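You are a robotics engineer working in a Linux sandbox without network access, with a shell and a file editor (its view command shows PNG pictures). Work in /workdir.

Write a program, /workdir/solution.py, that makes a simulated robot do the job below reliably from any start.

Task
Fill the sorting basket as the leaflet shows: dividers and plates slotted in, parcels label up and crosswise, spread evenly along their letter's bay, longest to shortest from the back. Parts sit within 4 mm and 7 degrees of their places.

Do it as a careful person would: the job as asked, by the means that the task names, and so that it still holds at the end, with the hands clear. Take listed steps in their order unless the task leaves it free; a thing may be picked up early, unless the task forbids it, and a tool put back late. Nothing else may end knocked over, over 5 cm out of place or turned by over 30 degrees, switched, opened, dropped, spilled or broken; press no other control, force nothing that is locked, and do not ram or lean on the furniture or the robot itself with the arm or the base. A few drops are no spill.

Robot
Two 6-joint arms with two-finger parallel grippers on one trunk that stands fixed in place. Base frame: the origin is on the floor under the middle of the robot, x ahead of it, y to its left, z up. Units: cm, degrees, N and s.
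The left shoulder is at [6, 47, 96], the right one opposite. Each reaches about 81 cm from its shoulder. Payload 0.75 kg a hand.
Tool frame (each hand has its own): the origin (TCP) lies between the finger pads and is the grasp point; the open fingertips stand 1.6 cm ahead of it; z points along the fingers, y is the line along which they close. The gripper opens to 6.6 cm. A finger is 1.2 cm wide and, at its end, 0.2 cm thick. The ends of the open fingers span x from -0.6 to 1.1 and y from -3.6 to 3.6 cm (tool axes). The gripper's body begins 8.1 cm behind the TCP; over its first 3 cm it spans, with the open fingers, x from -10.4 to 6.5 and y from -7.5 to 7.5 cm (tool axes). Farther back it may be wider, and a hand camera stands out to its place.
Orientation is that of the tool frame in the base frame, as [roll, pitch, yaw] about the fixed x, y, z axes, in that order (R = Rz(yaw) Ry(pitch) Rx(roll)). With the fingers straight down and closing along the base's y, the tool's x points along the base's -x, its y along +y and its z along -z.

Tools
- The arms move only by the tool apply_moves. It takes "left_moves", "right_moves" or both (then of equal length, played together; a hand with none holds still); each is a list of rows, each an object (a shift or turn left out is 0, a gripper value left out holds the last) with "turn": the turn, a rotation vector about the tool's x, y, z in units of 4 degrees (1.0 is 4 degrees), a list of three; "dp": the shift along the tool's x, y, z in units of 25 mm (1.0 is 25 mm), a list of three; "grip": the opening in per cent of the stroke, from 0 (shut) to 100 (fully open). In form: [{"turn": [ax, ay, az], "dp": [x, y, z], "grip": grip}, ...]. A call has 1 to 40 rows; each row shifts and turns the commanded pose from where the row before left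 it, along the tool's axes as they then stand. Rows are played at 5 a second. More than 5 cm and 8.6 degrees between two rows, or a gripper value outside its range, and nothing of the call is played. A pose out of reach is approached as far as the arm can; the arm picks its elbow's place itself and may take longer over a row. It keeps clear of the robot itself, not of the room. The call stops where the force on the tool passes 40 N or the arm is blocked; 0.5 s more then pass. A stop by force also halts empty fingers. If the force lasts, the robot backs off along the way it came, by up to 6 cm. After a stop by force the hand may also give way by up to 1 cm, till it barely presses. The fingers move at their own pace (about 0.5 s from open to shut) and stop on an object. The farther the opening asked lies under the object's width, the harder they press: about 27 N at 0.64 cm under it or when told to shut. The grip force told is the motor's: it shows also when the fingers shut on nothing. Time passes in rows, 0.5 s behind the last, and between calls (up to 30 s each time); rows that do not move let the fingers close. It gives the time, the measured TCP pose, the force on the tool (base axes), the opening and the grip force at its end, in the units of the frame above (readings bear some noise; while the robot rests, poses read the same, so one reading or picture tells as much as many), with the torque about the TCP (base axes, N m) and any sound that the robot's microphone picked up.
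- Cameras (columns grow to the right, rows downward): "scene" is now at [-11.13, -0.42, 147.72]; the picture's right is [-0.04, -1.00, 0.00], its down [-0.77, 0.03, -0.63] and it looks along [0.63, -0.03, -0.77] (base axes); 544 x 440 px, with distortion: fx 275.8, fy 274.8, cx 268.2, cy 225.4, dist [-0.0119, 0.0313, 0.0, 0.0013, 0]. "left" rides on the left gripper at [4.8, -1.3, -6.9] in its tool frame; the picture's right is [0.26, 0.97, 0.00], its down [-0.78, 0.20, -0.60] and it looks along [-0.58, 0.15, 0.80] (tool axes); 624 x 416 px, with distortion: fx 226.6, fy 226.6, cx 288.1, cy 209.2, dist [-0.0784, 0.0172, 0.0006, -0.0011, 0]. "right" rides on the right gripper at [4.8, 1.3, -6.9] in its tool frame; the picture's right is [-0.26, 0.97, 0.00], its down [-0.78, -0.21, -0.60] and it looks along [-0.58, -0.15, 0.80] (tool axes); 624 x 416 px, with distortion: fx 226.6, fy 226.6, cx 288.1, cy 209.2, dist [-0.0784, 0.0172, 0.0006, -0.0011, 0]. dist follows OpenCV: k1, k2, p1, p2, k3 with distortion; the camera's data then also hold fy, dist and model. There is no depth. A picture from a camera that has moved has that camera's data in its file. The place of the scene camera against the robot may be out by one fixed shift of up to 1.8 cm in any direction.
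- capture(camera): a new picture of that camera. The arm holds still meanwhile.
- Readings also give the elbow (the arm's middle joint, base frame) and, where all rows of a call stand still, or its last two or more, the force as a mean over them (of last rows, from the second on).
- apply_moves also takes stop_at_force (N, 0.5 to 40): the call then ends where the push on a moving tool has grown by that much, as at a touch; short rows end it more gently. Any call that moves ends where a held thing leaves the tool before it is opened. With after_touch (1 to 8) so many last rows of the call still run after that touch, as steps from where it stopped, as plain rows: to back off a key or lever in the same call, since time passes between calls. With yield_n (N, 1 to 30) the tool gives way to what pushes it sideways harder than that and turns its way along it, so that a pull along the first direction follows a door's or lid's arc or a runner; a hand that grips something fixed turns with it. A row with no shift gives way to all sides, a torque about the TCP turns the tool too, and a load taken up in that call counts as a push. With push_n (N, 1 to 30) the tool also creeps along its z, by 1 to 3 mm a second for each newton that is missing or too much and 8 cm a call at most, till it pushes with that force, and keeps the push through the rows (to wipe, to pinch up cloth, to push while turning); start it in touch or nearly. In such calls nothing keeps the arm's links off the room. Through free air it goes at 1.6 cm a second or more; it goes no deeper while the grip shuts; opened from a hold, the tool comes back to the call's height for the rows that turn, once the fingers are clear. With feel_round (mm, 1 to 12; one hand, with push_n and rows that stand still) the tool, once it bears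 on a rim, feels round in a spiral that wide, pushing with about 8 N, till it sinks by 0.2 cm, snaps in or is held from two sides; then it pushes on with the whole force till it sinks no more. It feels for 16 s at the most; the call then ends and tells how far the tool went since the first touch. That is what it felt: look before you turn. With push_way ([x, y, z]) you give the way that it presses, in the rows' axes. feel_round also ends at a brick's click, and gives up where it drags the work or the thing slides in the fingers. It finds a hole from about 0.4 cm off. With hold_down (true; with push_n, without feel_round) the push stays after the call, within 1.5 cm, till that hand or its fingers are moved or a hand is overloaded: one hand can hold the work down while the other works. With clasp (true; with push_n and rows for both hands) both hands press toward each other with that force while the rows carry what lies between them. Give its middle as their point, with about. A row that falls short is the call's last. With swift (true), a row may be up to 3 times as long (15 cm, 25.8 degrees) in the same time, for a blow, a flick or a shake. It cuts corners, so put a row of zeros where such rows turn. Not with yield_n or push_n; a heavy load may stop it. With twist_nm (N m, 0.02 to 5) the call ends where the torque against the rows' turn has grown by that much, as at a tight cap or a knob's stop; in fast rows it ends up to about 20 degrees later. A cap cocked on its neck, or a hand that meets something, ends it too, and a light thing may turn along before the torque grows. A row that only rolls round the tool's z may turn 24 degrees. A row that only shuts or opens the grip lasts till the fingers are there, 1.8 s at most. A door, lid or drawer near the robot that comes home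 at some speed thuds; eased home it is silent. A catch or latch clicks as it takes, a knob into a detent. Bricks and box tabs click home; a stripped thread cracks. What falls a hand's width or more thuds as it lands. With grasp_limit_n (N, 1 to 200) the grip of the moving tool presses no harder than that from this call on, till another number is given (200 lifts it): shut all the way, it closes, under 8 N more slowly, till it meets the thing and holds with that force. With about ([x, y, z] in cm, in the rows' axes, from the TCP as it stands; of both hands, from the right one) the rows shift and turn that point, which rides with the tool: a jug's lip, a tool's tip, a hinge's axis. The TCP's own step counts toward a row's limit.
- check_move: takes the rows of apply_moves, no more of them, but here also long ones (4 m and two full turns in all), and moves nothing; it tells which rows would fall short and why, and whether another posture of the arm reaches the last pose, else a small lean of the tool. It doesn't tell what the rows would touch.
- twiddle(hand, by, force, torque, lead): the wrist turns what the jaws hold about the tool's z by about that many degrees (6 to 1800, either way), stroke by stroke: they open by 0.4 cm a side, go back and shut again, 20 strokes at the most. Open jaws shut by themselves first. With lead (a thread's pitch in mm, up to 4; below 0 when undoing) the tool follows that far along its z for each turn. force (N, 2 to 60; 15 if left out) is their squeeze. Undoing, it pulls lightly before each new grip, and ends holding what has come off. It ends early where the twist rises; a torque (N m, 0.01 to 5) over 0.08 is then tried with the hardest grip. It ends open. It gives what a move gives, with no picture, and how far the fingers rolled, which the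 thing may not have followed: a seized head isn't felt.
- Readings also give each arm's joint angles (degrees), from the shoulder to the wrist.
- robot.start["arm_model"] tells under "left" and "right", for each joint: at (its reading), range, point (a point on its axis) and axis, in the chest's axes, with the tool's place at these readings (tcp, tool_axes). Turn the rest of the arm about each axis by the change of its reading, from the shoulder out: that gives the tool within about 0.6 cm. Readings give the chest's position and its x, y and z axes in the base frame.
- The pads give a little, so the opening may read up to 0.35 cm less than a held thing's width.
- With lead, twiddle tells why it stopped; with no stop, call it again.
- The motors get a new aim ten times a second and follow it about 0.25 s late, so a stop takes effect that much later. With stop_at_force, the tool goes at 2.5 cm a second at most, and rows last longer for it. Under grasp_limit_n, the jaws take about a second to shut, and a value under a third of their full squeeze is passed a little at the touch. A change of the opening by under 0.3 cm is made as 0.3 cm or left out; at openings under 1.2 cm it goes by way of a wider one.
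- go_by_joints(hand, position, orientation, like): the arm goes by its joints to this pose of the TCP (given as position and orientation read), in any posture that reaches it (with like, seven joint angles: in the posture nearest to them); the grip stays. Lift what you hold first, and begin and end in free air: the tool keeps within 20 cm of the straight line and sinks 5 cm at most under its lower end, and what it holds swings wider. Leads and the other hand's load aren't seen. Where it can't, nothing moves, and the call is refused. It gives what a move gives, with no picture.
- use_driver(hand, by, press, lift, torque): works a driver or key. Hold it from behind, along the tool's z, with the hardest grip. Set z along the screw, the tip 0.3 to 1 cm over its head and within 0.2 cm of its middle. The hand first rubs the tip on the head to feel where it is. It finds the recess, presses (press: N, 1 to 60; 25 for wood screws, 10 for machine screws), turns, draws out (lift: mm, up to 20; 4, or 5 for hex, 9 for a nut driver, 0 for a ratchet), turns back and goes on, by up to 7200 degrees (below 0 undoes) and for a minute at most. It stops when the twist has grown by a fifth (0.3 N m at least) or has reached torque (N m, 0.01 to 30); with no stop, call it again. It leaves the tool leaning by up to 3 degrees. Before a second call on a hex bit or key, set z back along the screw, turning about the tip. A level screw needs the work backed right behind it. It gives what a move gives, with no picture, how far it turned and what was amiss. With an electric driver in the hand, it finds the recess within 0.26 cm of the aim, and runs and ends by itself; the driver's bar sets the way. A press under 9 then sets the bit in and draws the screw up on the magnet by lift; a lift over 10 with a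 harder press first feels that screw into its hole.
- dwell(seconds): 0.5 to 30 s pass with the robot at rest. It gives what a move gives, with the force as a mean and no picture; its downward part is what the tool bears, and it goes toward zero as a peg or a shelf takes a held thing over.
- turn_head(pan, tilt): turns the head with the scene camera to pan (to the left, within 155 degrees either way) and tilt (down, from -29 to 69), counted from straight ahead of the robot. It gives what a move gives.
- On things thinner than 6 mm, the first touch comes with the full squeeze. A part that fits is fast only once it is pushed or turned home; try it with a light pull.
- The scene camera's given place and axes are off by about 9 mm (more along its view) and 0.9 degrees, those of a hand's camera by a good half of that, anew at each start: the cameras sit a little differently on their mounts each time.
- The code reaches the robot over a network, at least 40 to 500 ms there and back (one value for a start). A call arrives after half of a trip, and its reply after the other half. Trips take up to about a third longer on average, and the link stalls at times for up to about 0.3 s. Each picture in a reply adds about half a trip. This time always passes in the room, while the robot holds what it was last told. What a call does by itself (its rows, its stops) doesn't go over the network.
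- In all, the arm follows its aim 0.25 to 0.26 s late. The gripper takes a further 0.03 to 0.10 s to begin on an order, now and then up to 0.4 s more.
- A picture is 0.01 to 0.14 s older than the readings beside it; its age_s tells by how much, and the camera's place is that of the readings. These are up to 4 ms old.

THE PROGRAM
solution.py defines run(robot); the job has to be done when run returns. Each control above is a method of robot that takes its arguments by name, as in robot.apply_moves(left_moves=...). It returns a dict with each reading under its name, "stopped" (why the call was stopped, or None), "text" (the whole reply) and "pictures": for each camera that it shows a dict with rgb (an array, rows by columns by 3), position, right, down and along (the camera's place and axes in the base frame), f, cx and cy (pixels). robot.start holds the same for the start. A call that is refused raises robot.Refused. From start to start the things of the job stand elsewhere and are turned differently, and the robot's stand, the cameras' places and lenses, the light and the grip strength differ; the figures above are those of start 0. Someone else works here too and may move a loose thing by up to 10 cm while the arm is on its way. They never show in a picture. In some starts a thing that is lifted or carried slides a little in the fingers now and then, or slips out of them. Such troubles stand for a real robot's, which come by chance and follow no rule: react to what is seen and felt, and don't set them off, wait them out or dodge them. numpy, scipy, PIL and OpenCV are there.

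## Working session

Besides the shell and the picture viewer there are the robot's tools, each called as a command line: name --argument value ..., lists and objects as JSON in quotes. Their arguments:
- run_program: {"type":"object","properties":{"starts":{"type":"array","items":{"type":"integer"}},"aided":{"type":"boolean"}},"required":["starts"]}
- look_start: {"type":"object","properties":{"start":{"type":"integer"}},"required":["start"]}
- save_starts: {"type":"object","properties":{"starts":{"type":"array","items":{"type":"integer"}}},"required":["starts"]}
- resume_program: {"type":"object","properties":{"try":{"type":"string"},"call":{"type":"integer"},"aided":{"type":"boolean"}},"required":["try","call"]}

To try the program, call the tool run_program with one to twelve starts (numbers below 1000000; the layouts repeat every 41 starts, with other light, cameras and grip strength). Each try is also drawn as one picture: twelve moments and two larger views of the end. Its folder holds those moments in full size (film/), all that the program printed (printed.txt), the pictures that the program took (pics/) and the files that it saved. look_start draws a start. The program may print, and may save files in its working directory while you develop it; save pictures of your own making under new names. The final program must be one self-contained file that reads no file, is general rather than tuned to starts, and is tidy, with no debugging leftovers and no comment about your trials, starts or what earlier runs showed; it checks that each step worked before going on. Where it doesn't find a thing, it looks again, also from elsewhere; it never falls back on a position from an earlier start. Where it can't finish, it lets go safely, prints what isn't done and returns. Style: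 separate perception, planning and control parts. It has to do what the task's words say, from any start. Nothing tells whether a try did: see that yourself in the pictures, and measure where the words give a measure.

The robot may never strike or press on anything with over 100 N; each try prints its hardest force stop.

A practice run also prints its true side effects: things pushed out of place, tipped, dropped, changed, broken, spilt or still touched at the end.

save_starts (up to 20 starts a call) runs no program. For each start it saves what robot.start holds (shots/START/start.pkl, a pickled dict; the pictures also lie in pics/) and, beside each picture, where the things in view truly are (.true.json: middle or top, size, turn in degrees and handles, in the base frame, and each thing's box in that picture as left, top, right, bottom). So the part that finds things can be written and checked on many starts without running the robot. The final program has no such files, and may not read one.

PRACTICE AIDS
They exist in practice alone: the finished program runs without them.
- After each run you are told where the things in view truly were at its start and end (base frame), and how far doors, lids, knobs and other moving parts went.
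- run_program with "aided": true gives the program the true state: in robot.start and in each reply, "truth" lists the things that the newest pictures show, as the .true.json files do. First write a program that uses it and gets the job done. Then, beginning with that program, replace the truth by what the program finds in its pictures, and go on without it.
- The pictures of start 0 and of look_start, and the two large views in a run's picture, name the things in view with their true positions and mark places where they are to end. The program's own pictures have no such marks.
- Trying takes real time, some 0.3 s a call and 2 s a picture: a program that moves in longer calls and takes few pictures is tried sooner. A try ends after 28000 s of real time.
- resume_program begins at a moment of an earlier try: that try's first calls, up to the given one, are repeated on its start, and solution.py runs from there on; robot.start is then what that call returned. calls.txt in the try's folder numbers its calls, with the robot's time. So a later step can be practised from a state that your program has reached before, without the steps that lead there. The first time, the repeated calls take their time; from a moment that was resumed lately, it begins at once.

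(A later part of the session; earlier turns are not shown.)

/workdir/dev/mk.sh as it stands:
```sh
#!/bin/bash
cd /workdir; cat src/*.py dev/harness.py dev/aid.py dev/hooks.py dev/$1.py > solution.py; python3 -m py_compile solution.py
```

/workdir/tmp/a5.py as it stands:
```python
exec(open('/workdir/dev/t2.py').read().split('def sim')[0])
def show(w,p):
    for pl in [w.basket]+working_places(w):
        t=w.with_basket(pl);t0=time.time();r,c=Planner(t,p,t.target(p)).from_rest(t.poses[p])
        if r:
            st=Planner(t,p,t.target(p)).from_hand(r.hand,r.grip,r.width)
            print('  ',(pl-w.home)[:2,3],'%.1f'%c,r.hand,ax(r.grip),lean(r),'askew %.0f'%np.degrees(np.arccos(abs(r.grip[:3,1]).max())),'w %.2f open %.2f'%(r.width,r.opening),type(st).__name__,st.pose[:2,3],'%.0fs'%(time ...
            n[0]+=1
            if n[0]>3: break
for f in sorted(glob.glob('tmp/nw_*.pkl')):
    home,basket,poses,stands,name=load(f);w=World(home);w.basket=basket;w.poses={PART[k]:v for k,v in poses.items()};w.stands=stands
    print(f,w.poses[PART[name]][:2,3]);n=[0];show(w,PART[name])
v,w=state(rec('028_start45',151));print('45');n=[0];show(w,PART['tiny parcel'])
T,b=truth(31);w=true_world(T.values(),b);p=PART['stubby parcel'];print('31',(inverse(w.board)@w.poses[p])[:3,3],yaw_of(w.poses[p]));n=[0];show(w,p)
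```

```bash
cd /workdir && cat src/63_eyes.py; cat src/35_world.py
```

```text
# ======================================================================================================================
# Control: where to look
# ======================================================================================================================

class Eyes:
    """Takes the cameras to what has to be seen, and enters what they show in the world."""

    SURVEY = {"left": ((-11, 29), (-11, 41), (1, 41), (1, 29), (13, 29), (13, 41)),
              "right": ((-11, -28), (-8, -38), (8, -38), (2, -27), (12, -27))}  # on the board

    def __init__(self, rig):
        self.rig = rig
        self.tints = {}
        self.scene_error = np.eye(4)
        self.vouched_for = set()  # parts that have just been seen well

    @property
    def world(self):
        return self.rig.world

    def picture(self, hand):
        view = View(self.rig.robot.capture(camera=hand)["pictures"][hand], hand, self.rig.arms[hand].opening)
        view.board_tint = self.tints.get(hand)
        return self.rig.calibration.correct(view)

    def overview(self):
        return View(self.rig.robot.capture(camera="scene")["pictures"]["scene"])

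    def look_at(self, point, hands=HANDS, earlier=(), lowest=0.0):
        """A near and steep picture of a point, from another side than the earlier ones, or None."""
        choices = []
        for hand in hands:
            options = self.rig.viewpoints(hand, point, (22, 26, 31), lowest)
            costs = 0.2 * options.distance + 0.002 * options.tilt ** 2
            for view in earlier:
                costs = costs + 8 * ramp(options.sight @ unit(point - view.pose[:3, 3]), 0.85, 1.0)
            choices.append((costs.min(initial=np.inf) + 3 * self.rig.parked(hand), hand, options, costs))
        for _, hand, options, costs in sorted(choices, key=lambda choice: choice[0]):
            if self.rig.go_to_view(hand, options, costs):
                return self.picture(hand)
        return None

    # The basket

    def find_basket(self):
        """Finds the basket, and learns from its floor where the hands and their cameras truly are."""
        rig, rough = self.rig, spot_basket(View(self.rig.robot.start["pictures"]["scene"]))
        for pan, tilt in ((0, 50), (15, 45), (-15, 45), (0, 60)):
            if rough is None:
                rig.robot.turn_head(pan=pan, tilt=tilt)
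                rough = spot_basket(self.overview())
        if rough is None:
            raise Trouble("the basket is not to be seen")
        rig.world = World(rough)
        rig.park(*HANDS)
        for hand in HANDS:
            rig.open(hand)
        if self.study_floor(7, doubt=5.0, lowest=BASKET_FLOOR + 18) < 4:
            raise Trouble("a hand's camera does not make out the basket's floor")
        for hand in 2 * HANDS:
            basket = rig.calibration.add_fingers(hand)
            if basket is not None:
                self.world.basket = basket
        self.world.home = self.world.basket
        self.scene_error = self.world.basket @ inverse(rough)

    def study_floor(self, count, doubt, lowest=0.0):
        """Refines the calibration by looks at the basket's floor. Tells how many were good for the worse hand."""
        self.rig.calibration.new_basket_place(self.world.basket)
        return min([self._study_floor(hand, count, doubt, lowest) for hand in sorted(HANDS, key=self.rig.parked)])

    def _study_floor(self, hand, count, doubt, lowest):
        calibration, good = self.rig.calibration, 0
        tried = [sighting.view.joints for sighting, _ in calibration.sightings if sighting.view.hand == hand]
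        spots = itertools.cycle(((0, 0), (4, 8), (4, -8), (-4, 6), (-4, -6)))
        for spot in itertools.islice(spots, 2 * count + 2):
            options = self.rig.viewpoints(hand, (self.world.basket @ shift(*spot))[:3, 3], (22, 26, 30, 35), lowest)
            novelty = np.min([np.linalg.norm((options.joints - joints) * [2, 1.5, 1, 1, 1, 0.5], axis=1)
                              for joints in tried] + [np.full(len(options.joints), 90.0)], axis=0)
            costs = 0.3 * options.distance + 0.002 * options.tilt ** 2 - 0.1 * novelty
            if not self.rig.go_to_view(hand, options, costs):
                continue
            view = self.picture(hand)
            tried.append(view.joints)
            sighting = sight_floor(view, self.world.basket, doubt if good < 3 else 1.5)
            basket = calibration.add(sighting) if sighting and sighting.certain else None
            if basket is not None:
                self.world.move_basket(basket)
                good += 1
                if good == count:
                    break
        return good

    def track_basket(self, view, **options):
        """Corrects the basket's pose from a view. Tells whether the view showed it."""
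        basket = sight_basket(view, self.world.basket, **options)
        if basket is not None:
            self.world.move_basket(basket)
        return basket is not None

    def track_basket_by_both(self):
        """Corrects the basket's pose by the mean of what both hands' cameras show."""
        poses = [sight_basket(self.picture(hand), self.world.basket, doubt=0.5, trust=6.0) for hand in HANDS]
        if poses := [pose for pose in poses if pose is not None]:
            self.world.move_basket(levelled(np.mean(poses, axis=0), BASKET_FLOOR))

    def relocate_basket(self):
        """Finds the basket anew, first from afar and then from near by. Gives the last view."""
        self.rig.park(*HANDS)
        rough, views = spot_basket(self.overview()), []
        if rough is not None and not alike(self.scene_error @ rough, self.world.basket, 2.0, 6.0):
            self.world.move_basket(self.scene_error @ rough)
        for spot in ((0, 0), (-5, 0), (-3, 11), (-3, -11), (4, 11), (4, -11)):
            if view := self.look_at((self.world.basket @ shift(*spot))[:3, 3], earlier=views):
                views.append(view)
                if self.track_basket(view, trust=0.0):
                    return view
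        if not (views and self.track_basket(views[0])):
            raise Trouble("the basket's floor is not to be seen")
        return views[0]

    # Parts at rest

    def missing(self):
        held = [held.part for held in self.rig.held.values() if held]
        return [part for part in PARTS if part not in self.world.poses and part not in held]

    def survey(self):
        """Finds the parts on the board on both sides of the basket, and the leaflet behind it."""
        world, zones = self.world, []
        for hand in sorted(HANDS, key=self.rig.parked):
            points = apply(world.board, [(x, y, 3.0) for x, y in self.SURVEY[hand]])
            views = list(filter(None, (self.look_at(point, [hand], lowest=BOARD_TOP + 15) for point in points)))
            if not views:
                raise Trouble(f"the {hand} hand's camera does not get to see the board")
            self.tints[hand] = board_tint(views, world)
            for view in views:
                view.board_tint = self.tints[hand]
            zones.append(Zone(views, (world.board @ shift(0, 34 * SIDE[hand]))[:3, 3], 26.0))
        self.rig.park(*HANDS)
        world.leaflet_side = leaflet_side(self.overview(), inverse(self.scene_error) @ world.board)
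        find_parts(zones, PARTS, world)
        world.add_stands()
        world.sort_dividers()

    def search(self, part, near):
        """Looks for a part round a point, and then all over the table. Tells whether it is found."""
        world = self.world
        if part.kind != "parcel" and world.in_basket(shift(*near)) and world.is_vacant(world.target(part)):
            world.poses[part] = world.target(part)
            self.measure(part)
            if part in world.poses:
                return True
        spots = apply(world.board, np.column_stack(grid((-12, 2, 16, 28), range(-49, 50, 14), (0,))))
        spots = spots[world.on_table(spots)]
        spots = spots[np.argsort(np.linalg.norm((spots - near)[:, :2], axis=1))]
        return any(self._find_at(part, spot) for spot in (near, *spots))

    def _find_at(self, part, spot):
        spot, views = np.r_[spot[:2], self.world.ground(spot) + 3.0], []
        while len(views) < 3 and (view := self.look_at(spot, earlier=views)):
            views.append(view)
        if views:
            find_parts([Zone(views, spot, 12.0)], self.missing(), self.world)
        if part in self.world.poses:
            self.vouched_for.add(part)
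        return part in self.world.poses

    def confirm(self, part, hand):
        """Corrects the pose of the part under a hand. Tells whether it is there, and else takes a better look."""
        view, vouched_for = self.picture(hand), part in self.vouched_for
        self.vouched_for.discard(part)
        if self.world.in_basket(self.world.poses[part]):
            self.track_basket(view)
        pose = refit_resting(view, part, self.world)
        if pose is not None:
            self.world.poses[part] = pose
        elif not vouched_for:
            self.measure(part)
            self.vouched_for |= {part} & self.world.poses.keys()
        return pose is not None or vouched_for

    def measure(self, part, view=None):
        """Measures where a part lies, in a view or in better ones. Forgets it if it is gone. Gives the last view."""
        world, views = self.world, []
        for looks in range(3):
            if looks or not view:
                view = self.look_at(world.poses[part][:3, 3], earlier=views) or view
                views += [view] if view else []
            if view and (not world.in_basket(world.poses[part]) or self.track_basket(view) or looks == 2):
                pose = refit_resting(view, part, world)
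                if pose is not None:
                    world.settle(part, pose)
                    return view
        world.forget(part)
        return view

    # Parts in the hand

    def watch(self, hand):
        """Brings the free hand's camera to see the face, an edge and the foot of a held plate. Tells whether it did."""
        looker, held = other(hand), self.rig.held[hand]
        pose = self.rig.arms[hand].tool @ inverse(held.grip)
        self.rig.open(looker)
        near_corner = (shift(y=2.0 * SIDE[looker]) @ pose @ shift(z=-2.2))[:3, 3]
        options = self.rig.viewpoints(looker, near_corner, (19, 23, 28))
        costs = 0.15 * options.distance + 10 * ((abs(options.sight @ pose[:3, :3]) - 0.57) ** 2).sum(axis=1)
        costs[options.sight[:, 1] * SIDE[looker] > -0.25] = np.inf
        return self.rig.go_to_view(looker, options, costs + 2.0 * (options.sight[:, 0] < 0))

    def held_pose(self, view, hand, lowest=0.0):
        """Where a view shows the part that a hand holds, or None. A plate has to be seen from the other hand."""
        held, arm = self.rig.held[hand], self.rig.arms[hand]
        pose = arm.tool @ inverse(held.grip)
        if held.part.kind == "parcel":
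            return refit_held_parcel(view, held.part, pose, arm.tool)
        if held.part.kind == "plate" and view.hand != hand:
            return refit_held_plate(view, held.part, pose, arm.tool, arm.opening, lowest)
        return None

    def check_grip(self, hand, looker=None):
        """Corrects what is known of how a hand holds its part. Gives the picture."""
        view = self.picture(looker or hand)
        pose = self.held_pose(view, hand)
        if pose is not None:
            self.rig.held[hand].grip = inverse(pose) @ self.rig.arms[hand].tool
        return view


class World:
    """What is known of the room: where the basket stands and where each part lies."""

    def __init__(self, basket):
        self.home = self.basket = basket
        self.poses = {}  # of the parts that are at rest
        self.last_seen = {}  # the points at which parts went missing
        self.stands = []  # each as a pose and half its size
        self.leaflet_side = LEAFLET_SIDE

    @property
    def board(self):
        return self.home @ shift(-BASKET_ON_BOARD, 0, BOARD_TOP - BASKET_FLOOR)

    def target(self, part):
        return self.basket @ part.place

    def in_basket(self, pose):
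        return (abs((inverse(self.basket) @ pose)[:2, 3]) < RIM_HALF).all()

    def move_basket(self, basket):
        """The basket has moved with all that is in it."""
        for part, pose in self.poses.items():
            if self.in_basket(pose):
                self.poses[part] = basket @ inverse(self.basket) @ pose
        self.basket = basket

    def forget(self, part):
        self.last_seen[part] = self.poses.pop(part)[:3, 3]

    def settle(self, part, pose):
        """Enters a measured pose. A slot holds a divider or a plate more exactly than pictures can tell."""
        slots = [self.target(each) for each in PARTS if each.kind == part.kind != "parcel"]
        self.poses[part] = next((slot for slot in slots if alike(turned_like(pose, slot), slot, 0.45, 5.0)), pose)

    def add_stands(self):
        self.stands = [stand for part, pose in self.poses.items() if is_upright(part, pose)
                       for stand in stands_of(part, pose)]

    def sort_dividers(self):
        """The dividers are alike, so the one that lies farther to the left is taken for the left one."""
        poses = [self.poses.pop(part) for part in DIVIDERS if part in self.poses]
        self.poses.update(zip(DIVIDERS, sorted(poses, key=lambda pose: -pose[1, 3])))

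    def with_basket(self, basket):
        """The world as it would be with the basket at another place."""
        world = copy.copy(self)
        world.poses = dict(self.poses)
        world.move_basket(basket)
        return world

    @staticmethod
    def _local(frame, places):
        return np.moveaxis((places[..., :2] - frame[:2, 3]) @ frame[:2, :2], -1, 0)

    def ground(self, places):
        """The height of the table, the board or the basket's floor at these places."""
        height = np.full(places.shape[:-1], TABLE_TOP)
        for frame, half in ((self.board, BOARD_HALF), (self.basket, FLOOR_HALF)):
            x, y = self._local(frame, places)
            height = np.where((abs(x) < half[0]) & (abs(y) < half[1]), frame[2, 3], height)
        return height

    def on_table(self, places):
        x, y = self._local(self.board, places)
        return (x > TABLE_FRONT) & (abs(y) < TABLE_SIDE) & ((x < LEAFLET_FOOT) | (y < self.leaflet_side))

    def fixtures(self, places):
        """The height of the basket's sides, the leaflet, the robot's own stand and the room's wall, and 0 elsewhere."""
        side = np.nan_to_num(basket_height(*self._local(self.basket, places)))
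        x, y = self._local(self.board, places)
        leaflet = np.minimum(TABLE_TOP + (x - LEAFLET_FOOT) * LEAFLET_SLOPE, LEAFLET_TOP)
        shoulder = np.hypot(places[..., 0] - SHOULDER["left"][0], abs(places[..., 1]) - SHOULDER["left"][1])
        return np.max([(side > 0) * (BASKET_FLOOR + side), (x > LEAFLET_FOOT) * (y > self.leaflet_side) * leaflet,
                       (places[..., 0] < PLATFORM_FRONT) * PLATFORM_TOP, (shoulder < 11) * 104.0,
                       (y < RIGHT_WALL) * 250.0], axis=0)

    def is_free(self, point, without=()):
        return all(box_distance(apply(inverse(pose), [point]), -part.size / 2, part.size / 2) > 0.5
                   for part, pose in self.poses.items() if part not in without)

    def is_vacant(self, slot):
        return all(difference(slot, taken)[0] > 2 for taken in self.poses.values())

    def in_place(self, part, length, angle):
        return part in self.poses and alike(self.poses[part], self.target(part), length, angle)

    def boxes(self, without=None):
        """The board's lip and the parts at rest, each as a pose and half its size."""
        lip = (self.board @ shift(BOARD_HALF[0] - LIP_HALF[0], 0, LIP_HALF[2]), LIP_HALF)
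        return [lip] + [(pose, part.size / 2) for part, pose in self.poses.items() if part is not without]


class Relief:
    """The room as a map of heights."""

    CELL, CORNER, CELLS = 0.25, np.array([5.0, -84.0]), np.array([360, 624])

    def __init__(self, world, without=None, more_boxes=(), sink_ground=0.0):
        places = self.CORNER + self.CELL * (np.moveaxis(np.indices(self.CELLS), 0, -1) + 0.5)
        self.heights = np.maximum(world.ground(places) - sink_ground, world.fixtures(places)).astype(np.float32)
        for pose, half in [*world.boxes(without), *more_boxes]:
            corners = apply(pose, box_corners(half))
            cells = (corners[:, 1::-1] - self.CORNER[::-1]) / self.CELL - 0.5
            top = cv2.fillConvexPoly(np.zeros_like(self.heights), cv2.convexHull(np.round(8 * cells).astype(np.int32)),
                                     float(corners[:, 2].max()), shift=3)
            self.heights = np.maximum(self.heights, top)

    def at(self, points):
        cells = np.clip(((points[..., :2] - self.CORNER) / self.CELL).astype(int), 0, self.CELLS - 1)
        return self.heights[cells[..., 0], cells[..., 1]]
```

```bash
cd /workdir && dev/mk.sh e10 && cp -r src src_029 && cat dev/harness.py | head -70
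```

```text
# ---- dev harness
import pickle, time, traceback
np.set_printoptions(precision=2,suppress=True,linewidth=220)
T0=time.time();LIMIT=[4200]
def LOG(*a):
    with open('log.txt','a') as f: print(*a,file=f)
DOWN=np.diag([-1.,1,-1,1])
class Spy:
    """records every picture with the truth"""
    def __init__(s,robot): s.r=robot;s.start=robot.start;s.n=0;s.truth={};s.note('',robot.start);s.calls=0;s.tag='';s.rig=None;s.t=0
    def note(s,cam,r):
        for t in r.get('truth',[]):
            k=t['name']
            if 'divider' in k:
                old=[q for q in s.truth if 'divider' in q]
                k=min(old,key=lambda q:np.linalg.norm(np.subtract(s.truth[q]['centre'],t['centre']))) if len(old)==2 else 'divider%d'%len(old)
            s.truth[k]=t
    def __getattr__(s,k):
        f=getattr(s.r,k)
        if k=='Refused': return f
        def g(**a):
            if time.time()-T0>LIMIT[0]: LIMIT[0]=1e9;raise TimeoutError('dev limit')
            s.calls+=1;r=f(**a);s.t=r.get('time_s',s.t)
            if r.get('stopped'): LOG('  STOP',s.calls,r['stopped'])
            if k=='apply_moves':
                s.reply=r
                odd=[l for l in r['text'].split('\n') if not l.startswith(('left_','right_','time_s','chest','head'))]
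                with open('trace.txt','a') as t: print(s.calls,'%.1f'%s.t,s.tag,{q:len(v) if isinstance(v,list) else v for q,v in a.items()},odd,file=t)
            if k=='capture':
                cam=a['camera'];s.note(cam,r);s.last=r;rig=s.rig;d=dict(pic=r['pictures'][cam],cam=cam,truth=r.get('truth'),tag=s.tag,call=s.calls)
                if rig is not None and rig.world is not None:
                    w=rig.world
                    d.update(opening={h:rig.arms[h].opening for h in HANDS},tools={h:rig.arms[h].tool for h in HANDS},errors={h:m.errors for h,m in rig.calibration.models.items()},told_mount={h:m.told_mount for h,m in rig.calibration.models.items()},basket=w.basket,home=w.home,
                        poses={p.name:q for p,q in w.poses.items()},stands=list(w.stands),tints=dict(s.eyes.tints),held={h:v and (v.part.name,v.grip,v.width) for h,v in rig.held.items()})
                pickle.dump(d,open('v%03d.pkl'%s.n,'wb'));s.n+=1
            return r
        return g
```

run_program --starts '[72,113,92,79,86,82]' --aided true

```text
start 72: the program ran to its end; ended at 1277 s after 585 calls; force stops 0; side effects: none; picture: runs/029_start72/film.png
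truly, at the start (base frame, cm): basket divider middle [40.0, -35.0, 79.7], turned -90.0 degrees; basket divider middle [40.0, -40.2, 79.7], turned -90.0 degrees; blue letter plate middle [45.0, -26.5, 78.5], turned -90.0 degrees; green letter plate middle [54.0, -26.5, 78.5], turned -90.0 degrees; yellow letter plate middle [49.5, -26.5, 78.5], turned -90.0 degrees; thick parcel middle [43.5, 41.8, 77.8], turned 93.0 degrees; flat parcel middle [35.5, -27.0, 76.7], turned -98.0 degrees; roll parcel middle [26.5, 27.5, 77.0], turned -78.0 degrees; tiny parcel middle [49.8, 39.4, 76.7], turned -65.0 degrees; long parcel middle [26.5, 38.5, 77.3], turned -95.0 degrees; short parcel middle [44.2, 27.8, 77.1], turned -86.0 degrees; slim parcel middle [34.6, 42.6, 76.8], turned -174.0 degrees; wide parcel middle [26.5, -27.0, 77.1], turned -83.0 degrees; square parcel middle [35.3, 28.5, 77.4], turned -94.0 degrees; stubby parcel middle [61.7, 14.2, 76.4], turned -50.0 degrees; sorting basket middle [41.2, 1.0, 82.2], turned -90.0 degrees
truly, at the end (base frame, cm): basket divider middle [41.3, 6.7, 80.1], turned -90.0 degrees; basket divider middle [41.2, -4.6, 80.1], turned -90.0 degrees; blue letter plate middle [56.3, 12.2, 89.8], turned -90.0 degrees; green letter plate middle [56.3, 1.0, 89.8], turned -90.0 degrees; yellow letter plate middle [56.3, -10.2, 89.8], turned -90.0 degrees; thick parcel middle [49.8, 12.2, 78.2], turned -90.0 degrees; flat parcel middle [42.7, 12.2, 77.1], turned -90.0 degrees; roll parcel middle [37.0, 12.1, 77.4], turned -90.0 degrees; tiny parcel middle [31.7, 12.1, 77.1], turned -90.0 degrees; long parcel middle [49.1, 1.1, 77.7], turned -91.0 degrees; short parcel middle [41.3, 1.1, 77.5], turned -90.0 degrees; slim parcel middle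 [33.4, 1.0, 77.2], turned -90.0 degrees; wide parcel middle [49.0, -10.2, 77.5], turned -90.0 degrees; square parcel middle [41.2, -10.3, 77.8], turned -90.0 degrees; stubby parcel middle [61.7, 14.2, 76.4], turned -50.0 degrees
no way to bring the stubby parcel to its place
no way to bring the stubby parcel to its place
no way to bring the stubby parcel to its place
no way to bring the stubby parcel to its place
no way to bring the stubby parcel to its place
no way to bring the stubby parcel to its place
Not in place: stubby parcel.

start 113: the program ran to its end; ended at 1273 s after 618 calls; force stops 0; side effects: none; picture: runs/029_start113/film.png
truly, at the start (base frame, cm): basket divider middle [40.0, -35.0, 79.7], turned -90.0 degrees; basket divider middle [40.0, -40.2, 79.7], turned -90.0 degrees; blue letter plate middle [45.0, -26.5, 78.5], turned -90.0 degrees; green letter plate middle [54.0, -26.5, 78.5], turned -90.0 degrees; yellow letter plate middle [49.5, -26.5, 78.5], turned -90.0 degrees; thick parcel middle [43.5, 41.8, 77.8], turned 93.0 degrees; flat parcel middle [35.5, -27.0, 76.7], turned -98.0 degrees; roll parcel middle [26.5, 27.5, 77.0], turned -78.0 degrees; tiny parcel middle [49.8, 39.4, 76.7], turned -65.0 degrees; long parcel middle [26.5, 38.5, 77.3], turned -95.0 degrees; short parcel middle [44.2, 27.8, 77.1], turned -86.0 degrees; slim parcel middle [34.6, 42.6, 76.8], turned -174.0 degrees; wide parcel middle [26.5, -27.0, 77.1], turned -83.0 degrees; square parcel middle [35.3, 28.5, 77.4], turned -94.0 degrees; stubby parcel middle [61.7, 14.2, 76.4], turned -50.0 degrees; sorting basket middle [41.2, 1.0, 82.2], turned -90.0 degrees
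truly, at the end (base frame, cm): basket divider middle [41.2, 6.5, 80.1], turned -90.0 degrees; basket divider middle [41.2, -4.7, 80.1], turned -90.0 degrees; blue letter plate middle [56.3, 12.0, 89.8], turned -90.0 degrees; green letter plate middle [56.3, 0.8, 89.8], turned -90.0 degrees; yellow letter plate middle [56.2, -10.3, 89.8], turned -90.0 degrees; thick parcel middle [49.7, 12.2, 78.2], turned -90.0 degrees; flat parcel middle [42.8, 12.1, 77.1], turned -90.0 degrees; roll parcel middle [36.9, 12.1, 77.4], turned -90.0 degrees; tiny parcel middle [31.7, 12.1, 77.1], turned -91.0 degrees; long parcel middle [48.9, 0.9, 77.7], turned -91.0 degrees; short parcel middle [41.2, 0.8, 77.5], turned -91.0 degrees; slim parcel middle [33.3, 1.0, 77.2], turned -90.0 degrees; wide parcel middle [49.1, -10.3, 77.5], turned -90.0 degrees; square parcel middle [41.0, -10.3, 77.8], turned -90.0 degrees; stubby parcel middle [61.7, 14.2, 76.4], turned -50.0 degrees
no way to bring the stubby parcel to its place
no way to bring the stubby parcel to its place
no way to bring the stubby parcel to its place
no way to bring the stubby parcel to its place
no way to bring the stubby parcel to its place
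no way to bring the stubby parcel to its place
Not in place: stubby parcel.

start 92: the program ran to its end; ended at 1849 s after 867 calls; force stops 0; side effects: none; picture: runs/029_start92/film.png
truly, at the start (base frame, cm): basket divider middle [55.0, -30.0, 79.7], turned -90.0 degrees; basket divider middle [55.0, -35.2, 79.7], turned -90.0 degrees; blue letter plate middle [60.0, -21.5, 78.5], turned -90.0 degrees; green letter plate middle [69.0, -21.5, 78.5], turned -90.0 degrees; yellow letter plate middle [64.5, -21.5, 78.5], turned -90.0 degrees; thick parcel middle [57.3, 43.8, 77.8], turned -103.0 degrees; flat parcel middle [50.5, -22.0, 76.7], turned -98.0 degrees; roll parcel middle [41.5, 32.5, 77.0], turned -78.0 degrees; tiny parcel middle [67.2, 33.7, 76.7], turned -101.0 degrees; long parcel middle [41.5, 43.5, 77.3], turned -95.0 degrees; short parcel middle [60.9, 33.4, 77.1], turned 68.0 degrees; slim parcel middle [50.2, 44.5, 76.8], turned -104.0 degrees; wide parcel middle [41.5, -22.0, 77.1], turned -83.0 degrees; square parcel middle [50.3, 33.5, 77.4], turned -94.0 degrees; stubby parcel middle [68.2, 44.0, 77.2], turned -75.0 degrees; sorting basket middle [56.2, 6.0, 82.2], turned -90.0 degrees
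truly, at the end (base frame, cm): basket divider middle [56.4, 11.6, 80.1], turned -90.0 degrees; basket divider middle [56.4, 0.4, 80.1], turned -90.0 degrees; blue letter plate middle [71.2, 17.2, 89.9], turned -90.0 degrees; green letter plate middle [71.3, 6.1, 89.9], turned -90.0 degrees; yellow letter plate middle [71.4, -5.1, 89.9], turned -90.0 degrees; thick parcel middle [64.8, 17.3, 78.2], turned -88.0 degrees; flat parcel middle [57.9, 17.1, 77.1], turned -89.0 degrees; roll parcel middle [51.9, 16.9, 77.4], turned -90.0 degrees; tiny parcel middle [46.6, 17.2, 77.1], turned -92.0 degrees; long parcel middle [64.2, 6.1, 77.7], turned -89.0 degrees; short parcel middle [56.3, 6.0, 77.5], turned -90.0 degrees; slim parcel middle [48.2, 6.1, 77.2], turned -91.0 degrees; wide parcel middle [64.4, -5.3, 77.5], turned -90.0 degrees; square parcel middle [56.2, -5.3, 77.8], turned -90.0 degrees; stubby parcel middle [48.2, -5.2, 77.6], turned -90.0 degrees
truly, parts that move: right drawer of the table slides from 0 (shut) to 310 (open) mm: 0 at the start, 0 to 0 on the way, 0 at the end; left drawer of the table slides from 0 (shut) to 310 (open) mm: 0 at the start, 0 to 0 on the way, 0 at the end
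The basket is filled as the leaflet shows.

start 79: the program ran to its end; ended at 2012 s after 983 calls; force stops 0; side effects: none; picture: runs/029_start79/film.png
truly, at the start (base frame, cm): basket divider middle [55.0, -30.0, 79.7], turned -90.0 degrees; basket divider middle [55.0, -35.2, 79.7], turned -90.0 degrees; blue letter plate middle [60.0, -21.5, 78.5], turned -90.0 degrees; green letter plate middle [69.0, -21.5, 78.5], turned -90.0 degrees; yellow letter plate middle [64.5, -21.5, 78.5], turned -90.0 degrees; thick parcel middle [59.0, 43.5, 77.8], turned -84.0 degrees; flat parcel middle [50.5, -22.0, 76.7], turned -98.0 degrees; roll parcel middle [41.5, 32.5, 77.0], turned -78.0 degrees; tiny parcel middle [68.0, 32.0, 76.7], turned -100.0 degrees; long parcel middle [41.5, 43.5, 77.3], turned -95.0 degrees; short parcel middle [59.2, 32.8, 77.1], turned -86.0 degrees; slim parcel middle [50.9, 41.8, 76.8], turned -128.0 degrees; wide parcel middle [41.5, -22.0, 77.1], turned -83.0 degrees; square parcel middle [50.3, 33.5, 77.4], turned -94.0 degrees; stubby parcel middle [70.4, 42.2, 77.2], turned 20.0 degrees; sorting basket middle [56.2, 6.0, 82.2], turned -90.0 degrees
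truly, at the end (base frame, cm): basket divider middle [56.5, 11.5, 80.1], turned -90.0 degrees; basket divider middle [56.4, 0.3, 80.1], turned -90.0 degrees; blue letter plate middle [71.4, 17.2, 89.8], turned -90.0 degrees; green letter plate middle [71.4, 6.0, 89.8], turned -90.0 degrees; yellow letter plate middle [71.5, -5.2, 89.8], turned -90.0 degrees; thick parcel middle [65.0, 17.3, 78.2], turned -88.0 degrees; flat parcel middle [58.0, 17.2, 77.1], turned -90.0 degrees; roll parcel middle [52.1, 17.3, 77.4], turned -90.0 degrees; tiny parcel middle [46.7, 17.0, 77.1], turned -90.0 degrees; long parcel middle [64.4, 6.1, 77.7], turned -90.0 degrees; short parcel middle [56.3, 6.0, 77.5], turned -90.0 degrees; slim parcel middle [48.4, 5.9, 77.2], turned -90.0 degrees; wide parcel middle [64.4, -5.3, 77.5], turned -90.0 degrees; square parcel middle [56.4, -5.1, 77.8], turned -88.0 degrees; stubby parcel middle [48.4, -5.1, 77.6], turned -89.0 degrees
truly, parts that move: right drawer of the table slides from 0 (shut) to 310 (open) mm: 0 at the start, 0 to 0 on the way, 0 at the end; left drawer of the table slides from 0 (shut) to 310 (open) mm: 0 at the start, 0 to 0 on the way, 0 at the end
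trouble: the plate B sticks
trouble: the plate B sticks
trouble: the fingers missed the tiny parcel
The basket is filled as the leaflet shows.

start 86: the program ran to its end; ended at 2831 s after 1594 calls; force stops 0; side effects: none; picture: runs/029_start86/film.png
truly, at the start (base frame, cm): basket divider middle [60.0, -35.0, 79.7], turned -90.0 degrees; basket divider middle [60.0, -40.2, 79.7], turned -90.0 degrees; blue letter plate middle [65.0, -26.5, 78.5], turned -90.0 degrees; green letter plate middle [74.0, -26.5, 78.5], turned -90.0 degrees; yellow letter plate middle [69.5, -26.5, 78.5], turned -90.0 degrees; thick parcel middle [65.8, 39.9, 77.8], turned -116.0 degrees; flat parcel middle [55.5, -27.0, 76.7], turned -98.0 degrees; roll parcel middle [46.5, 27.5, 77.0], turned -78.0 degrees; tiny parcel middle [73.0, 27.0, 76.7], turned -100.0 degrees; long parcel middle [46.5, 38.5, 77.3], turned -95.0 degrees; short parcel middle [62.6, 27.2, 77.1], turned -74.0 degrees; slim parcel middle [56.6, 42.9, 76.8], turned 18.0 degrees; wide parcel middle [46.5, -27.0, 77.1], turned -83.0 degrees; square parcel middle [55.3, 28.5, 77.4], turned -94.0 degrees; stubby parcel middle [74.0, 36.9, 77.2], turned -111.0 degrees; sorting basket middle [61.2, 1.0, 82.2], turned -90.0 degrees
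truly, at the end (base frame, cm): basket divider middle [61.6, 6.5, 80.1], turned 90.0 degrees; basket divider middle [61.5, -4.8, 80.1], turned -90.0 degrees; blue letter plate middle [76.4, 12.1, 89.8], turned -90.0 degrees; green letter plate middle [76.4, 0.8, 89.8], turned -90.0 degrees; yellow letter plate middle [76.4, -10.4, 89.8], turned -90.0 degrees; thick parcel middle [70.2, 12.0, 78.2], turned -89.0 degrees; flat parcel middle [63.0, 12.1, 77.1], turned -90.0 degrees; roll parcel middle [57.0, 12.0, 77.4], turned -89.0 degrees; tiny parcel middle [51.7, 12.1, 77.1], turned -92.0 degrees; long parcel middle [69.3, 0.9, 77.7], turned -91.0 degrees; short parcel middle [61.2, 1.0, 77.5], turned -91.0 degrees; slim parcel middle [53.4, 0.9, 77.2], turned -89.0 degrees; wide parcel middle [69.5, -10.4, 77.5], turned -91.0 degrees; square parcel middle [61.3, -10.5, 77.8], turned -90.0 degrees; stubby parcel middle [53.5, -10.2, 77.6], turned -90.0 degrees
truly, parts that move: right drawer of the table slides from 0 (shut) to 310 (open) mm: 0 at the start, 0 to 0 on the way, 0 at the end; left drawer of the table slides from 0 (shut) to 310 (open) mm: 0 at the start, 0 to 0 on the way, 0 at the end
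trouble: the plate B does not go in
trouble: the plate B does not go in
trouble: the plate B does not go in
The basket is filled as the leaflet shows.

start 82: the program ran to its end; ended at 1637 s after 817 calls; force stops 0; side effects: none; picture: runs/029_start82/film.png
truly, at the start (base frame, cm): basket divider middle [55.0, -35.0, 79.7], turned -90.0 degrees; basket divider middle [55.0, -40.2, 79.7], turned -90.0 degrees; blue letter plate middle [60.0, -26.5, 78.5], turned -90.0 degrees; green letter plate middle [69.0, -26.5, 78.5], turned -90.0 degrees; yellow letter plate middle [64.5, -26.5, 78.5], turned -90.0 degrees; thick parcel middle [62.4, 43.0, 77.8], turned 108.0 degrees; flat parcel middle [50.5, -27.0, 76.7], turned -98.0 degrees; roll parcel middle [41.5, 27.5, 77.0], turned -78.0 degrees; tiny parcel middle [66.4, 29.2, 76.7], turned -94.0 degrees; long parcel middle [41.5, 38.5, 77.3], turned -95.0 degrees; short parcel middle [59.2, 27.8, 77.1], turned -86.0 degrees; slim parcel middle [52.4, 36.7, 76.8], turned -155.0 degrees; wide parcel middle [41.5, -27.0, 77.1], turned -83.0 degrees; square parcel middle [50.3, 28.5, 77.4], turned -94.0 degrees; stubby parcel middle [70.7, 39.5, 77.2], turned 0.0 degrees; sorting basket middle [56.2, 1.0, 82.2], turned -90.0 degrees
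truly, at the end (base frame, cm): basket divider middle [56.3, 6.6, 80.1], turned -90.0 degrees; basket divider middle [56.3, -4.6, 80.1], turned -90.0 degrees; blue letter plate middle [71.4, 12.2, 89.8], turned -90.0 degrees; green letter plate middle [71.4, 1.0, 89.8], turned -90.0 degrees; yellow letter plate middle [71.4, -10.2, 89.8], turned -90.0 degrees; thick parcel middle [65.1, 12.3, 78.2], turned -89.0 degrees; flat parcel middle [57.9, 12.3, 77.1], turned -90.0 degrees; roll parcel middle [52.0, 12.0, 77.4], turned -90.0 degrees; tiny parcel middle [46.8, 12.3, 77.1], turned -90.0 degrees; long parcel middle [64.2, 1.1, 77.7], turned -90.0 degrees; short parcel middle [56.3, 1.0, 77.5], turned -90.0 degrees; slim parcel middle [48.3, 1.1, 77.2], turned -90.0 degrees; wide parcel middle [64.3, -10.0, 77.5], turned -89.0 degrees; square parcel middle [56.1, -10.3, 77.8], turned -89.0 degrees; stubby parcel middle [48.1, -10.0, 77.6], turned -89.0 degrees
truly, parts that move: right drawer of the table slides from 0 (shut) to 310 (open) mm: 0 at the start, 0 to 0 on the way, 0 at the end; left drawer of the table slides from 0 (shut) to 310 (open) mm: 0 at the start, 0 to 0 on the way, 0 at the end
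trouble: a move was stopped: stopped in row 8 (left hand): the held thing left the tool; the commanded pose is now the measured one
The basket is filled as the leaflet shows.
```

```bash
cd /workdir
grep -n -E "survey|leaflet" runs/029_start72/log.txt runs/029_start113/log.txt | head; tail -30 runs/029_start72/log.txt; cat tmp/a6.py; grep -n "def leaflet_side" -A32 src/*.py
```

```text
runs/029_start72/log.txt:2:survey t=152 real 302 call 60 v26 missing ['stubby parcel'] leaflet 15.0
runs/029_start113/log.txt:2:survey t=146 real 308 call 59 v26 missing ['stubby parcel'] leaflet 15.0
  v129 RESULT tiny parcel +1 [ 0.05 -0.07  0.    0.59] truth-est [ 0.03 -0.08 -0.  ] yaw -1 tilt 0 (est tilt 0)
  v129 RESULT roll parcel +0 [ 0.06  0.09 -0.01  0.03] truth-est [-0.01 -0.07  0.01] yaw -0 tilt 0 (est tilt 0)
  v129 RESULT long parcel +0 [-0.07 -0.02  0.02 -0.71] truth-est [-0.   -0.03 -0.02] yaw -0 tilt 0 (est tilt 0)
  v129 RESULT short parcel +0 [-0.05  0.1   0.   -0.03] truth-est [ 0.01 -0.01 -0.  ] yaw 0 tilt 0 (est tilt 0)
  v130 RESULT slim parcel +1 [ 0.05  0.14 -0.01 -0.1 ] truth-est [-0.02 -0.    0.01] yaw 0 tilt 0 (est tilt 0)
  v131 RESULT wide parcel +1 [ 0.07 -0.17 -0.01  0.31] truth-est [0.01 0.03 0.01] yaw -0 tilt 0 (est tilt 0)
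  v131 RESULT square parcel +0 [ 0.17  0.06  0.02 -0.24] truth-est [ 0.08  0.03 -0.02] yaw 0 tilt 0 (est tilt 0)
  v132 RESULT stubby parcel +1 [-24.34  28.57  -1.2   39.9 ] truth-est [-0.02  0.02  0.  ] yaw 0 tilt 0 (est tilt 0)
stubby parcel t=1205 real 1279 call 565 v133
  EXC NoWay('no way to bring the stubby parcel to its place')
stubby parcel t=1205 real 1297 call 565 v133
  EXC NoWay('no way to bring the stubby parcel to its place')
review t=1205 real 1318 call 565 v133
  RELOCATE t=1205 real 1318 call 565 v133
  v134 RESULT left divider +0 [0. 0. 0. 0.] truth-est [ -0.01 -11.21  -0.  ] yaw -0 tilt 0 (est tilt 0)
  v134 RESULT right divider +0 [0. 0. 0. 0.] truth-est [ 0.01 -0.07 -0.  ] yaw -0 tilt 0 (est tilt 0)
  v135 RESULT plate A +1 [0. 0. 0. 0.] truth-est [-0.01  0.03  0.  ] yaw -0 tilt 0 (est tilt 0)
  v136 RESULT plate C +1 [-0.  0.  0.  0.] truth-est [ 0.04 -0.04  0.  ] yaw -0 tilt 0 (est tilt 0)
  v136 RESULT plate B +0 [0. 0. 0. 0.] truth-est [ 0.05 -0.01  0.  ] yaw -0 tilt 0 (est tilt 0)
  v136 RESULT thick parcel +0 [-0.03 -0.02 -0.02 -0.49] truth-est [-0.01 -0.01  0.02] yaw 0 tilt 0 (est tilt 0)
  v137 RESULT flat parcel +1 [ 0.04 -0.14  0.    0.33] truth-est [-0.06  0.05 -0.05] yaw -0 tilt 0 (est tilt 0)
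  v138 RESULT tiny parcel +1 [ 0.05 -0.08  0.    0.59] truth-est [ 0.04 -0.09 -0.  ] yaw -1 tilt 0 (est tilt 0)
  v138 RESULT roll parcel +0 [ 0.06  0.09 -0.01  0.1 ] truth-est [-0.01 -0.08  0.01] yaw -0 tilt 0 (est tilt 0)
  v138 RESULT long parcel +0 [-0.08 -0.01  0.02 -0.7 ] truth-est [-0.   -0.05 -0.02] yaw -0 tilt 0 (est tilt 1)
  v138 RESULT short parcel +0 [-0.06  0.1   0.    0.09] truth-est [ 0.01 -0.03 -0.  ] yaw -0 tilt 0 (est tilt 1)
  v139 RESULT slim parcel +1 [ 0.05  0.14 -0.01 -0.26] truth-est [-0.01  0.01  0.01] yaw 0 tilt 0 (est tilt 0)
  v140 RESULT wide parcel +1 [ 0.07 -0.17 -0.01  0.23] truth-est [0.03 0.05 0.01] yaw -0 tilt 0 (est tilt 0)
  v140 RESULT square parcel +0 [ 0.16  0.06  0.04 -0.31] truth-est [ 0.09  0.05 -0.04] yaw 0 tilt 0 (est tilt 0)
  v141 RESULT stubby parcel +1 [-24.37  28.59  -1.2   39.88] truth-est [-0.03  0.02  0.  ] yaw 0 tilt 0 (est tilt 0)
end t=1277 real 1359 call 584 v142 drags 5
exec(open('/workdir/tmp/a5.py').read().split('for f in sorted')[0])
import json
for s in range(0,40):
    T,b=truth(s)
    L=[t for t in T.values() if 'leaf' in t['name']]
    if L: print(s,np.round(np.array(L[0]['centre'][:2])-b+[1.2,0],1),L[0].get('size'),L[0].get('turn',L[0].get('yaw')),end='; ')
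print()
T,b=truth(31);p=PART['stubby parcel']
for side,foot in ((16.5,23),(18,23),(8,25.5),(8,27)):
    LEAFLET_SIDE,LEAFLET_FOOT=side,foot
    w=true_world(T.values(),b)
    for q in PARTS:
        if q is not p: w.poses[q]=w.target(q)
    print(side,foot);n=[0];show(w,p)
src/44_parts.py:139:def leaflet_side(view, board):
src/44_parts.py-140-    """How far to the left of the board's middle the leaflet begins to hide the wood of the table, less a margin."""
src/44_parts.py-141-    x, y, z = grid((35.0,), np.arange(-6, 30, 0.5), (TABLE_TOP - BOARD_TOP,))
src/44_parts.py-142-    warm = sample(tints(view)[..., 1], view.project(apply(board, np.column_stack([x, y, z]))))
src/44_parts.py-143-    return max(y[np.argmax(abs(warm - np.median(warm[y < 4])) > 0.2)] - 3.0, LEAFLET_SIDE)
src/44_parts.py-144-
src/44_parts.py-145-
src/44_parts.py-146-def ramp(values, zero, one):
src/44_parts.py-147-    return np.clip((values - zero) / (one - zero), 0, 1)
src/44_parts.py-148-
src/44_parts.py-149-
src/44_parts.py-150-def likeness(view, part):
src/44_parts.py-151-    """About 1 where a pixel has the part's colour, and 0 elsewhere."""
src/44_parts.py-152-    green, warm, bright = cv2.split(tints(view) - view.board_tint)
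src/44_parts.py-153-    if part.kind == "plate":
src/44_parts.py-154-        mirrors_basket = ramp(bright, 0.0, -0.5)  # which makes a shaded green face look brown
src/44_parts.py-155-        colour = {"A": ramp(warm, -0.13, -0.37),
src/44_parts.py-156-                  "B": ramp(green - 0.4 * warm.clip(0) * (1 - mirrors_basket), 0.04, 0.17) * ramp(warm, 1.3, 1.0),
src/44_parts.py-157-                  "C": ramp(warm, 0.6, 0.95) * ramp(green, 0.0, 0.15)}[part.letter]
src/44_parts.py-158-        return cv2.morphologyEx(colour, cv2.MORPH_CLOSE, np.ones((7, 7)))
src/44_parts.py-159-    grey = ramp(warm, 0.36, 0.2) * ramp(warm, -0.35, -0.2) * ramp(green, -0.22, -0.12)
src/44_parts.py-160-    not_board = ramp(green - 0.15 * warm.clip(0) + 0.02 * bright.clip(-0.8, 0), -0.006, -0.034)
src/44_parts.py-161-    return grey * (np.maximum(not_board, ramp(bright, 0.3, 0.55)) if part.kind == "divider" else not_board)
src/44_parts.py-162-
src/44_parts.py-163-
src/44_parts.py-164-def spot_shapes(zone, part, lie, world, most):
src/44_parts.py-165-    """Poses in a zone at which something of the part's colour has its footprint, for one way in which it may lie."""
src/44_parts.py-166-    cell, extent, middle = 0.3, abs(lie[:3, :3]) @ part.size, shift(*zone.centre[:2])
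src/44_parts.py-167-    places = apply(middle, sheet([zone.radius + extent[:2].max() / 2 + 1] * 2, cell))
src/44_parts.py-168-    places[..., 2] = world.ground(places)
src/44_parts.py-169-    heights = (0.5 * extent[2], 0.82 * extent[2]) if is_upright(part, lie) else (0.35 * extent[2], extent[2] - 0.1)
src/44_parts.py-170-    levels = places + np.multiply.outer(heights, [[[0, 0, 1]]])
src/44_parts.py-171-    filled, looks = 0.0, 0.05
```

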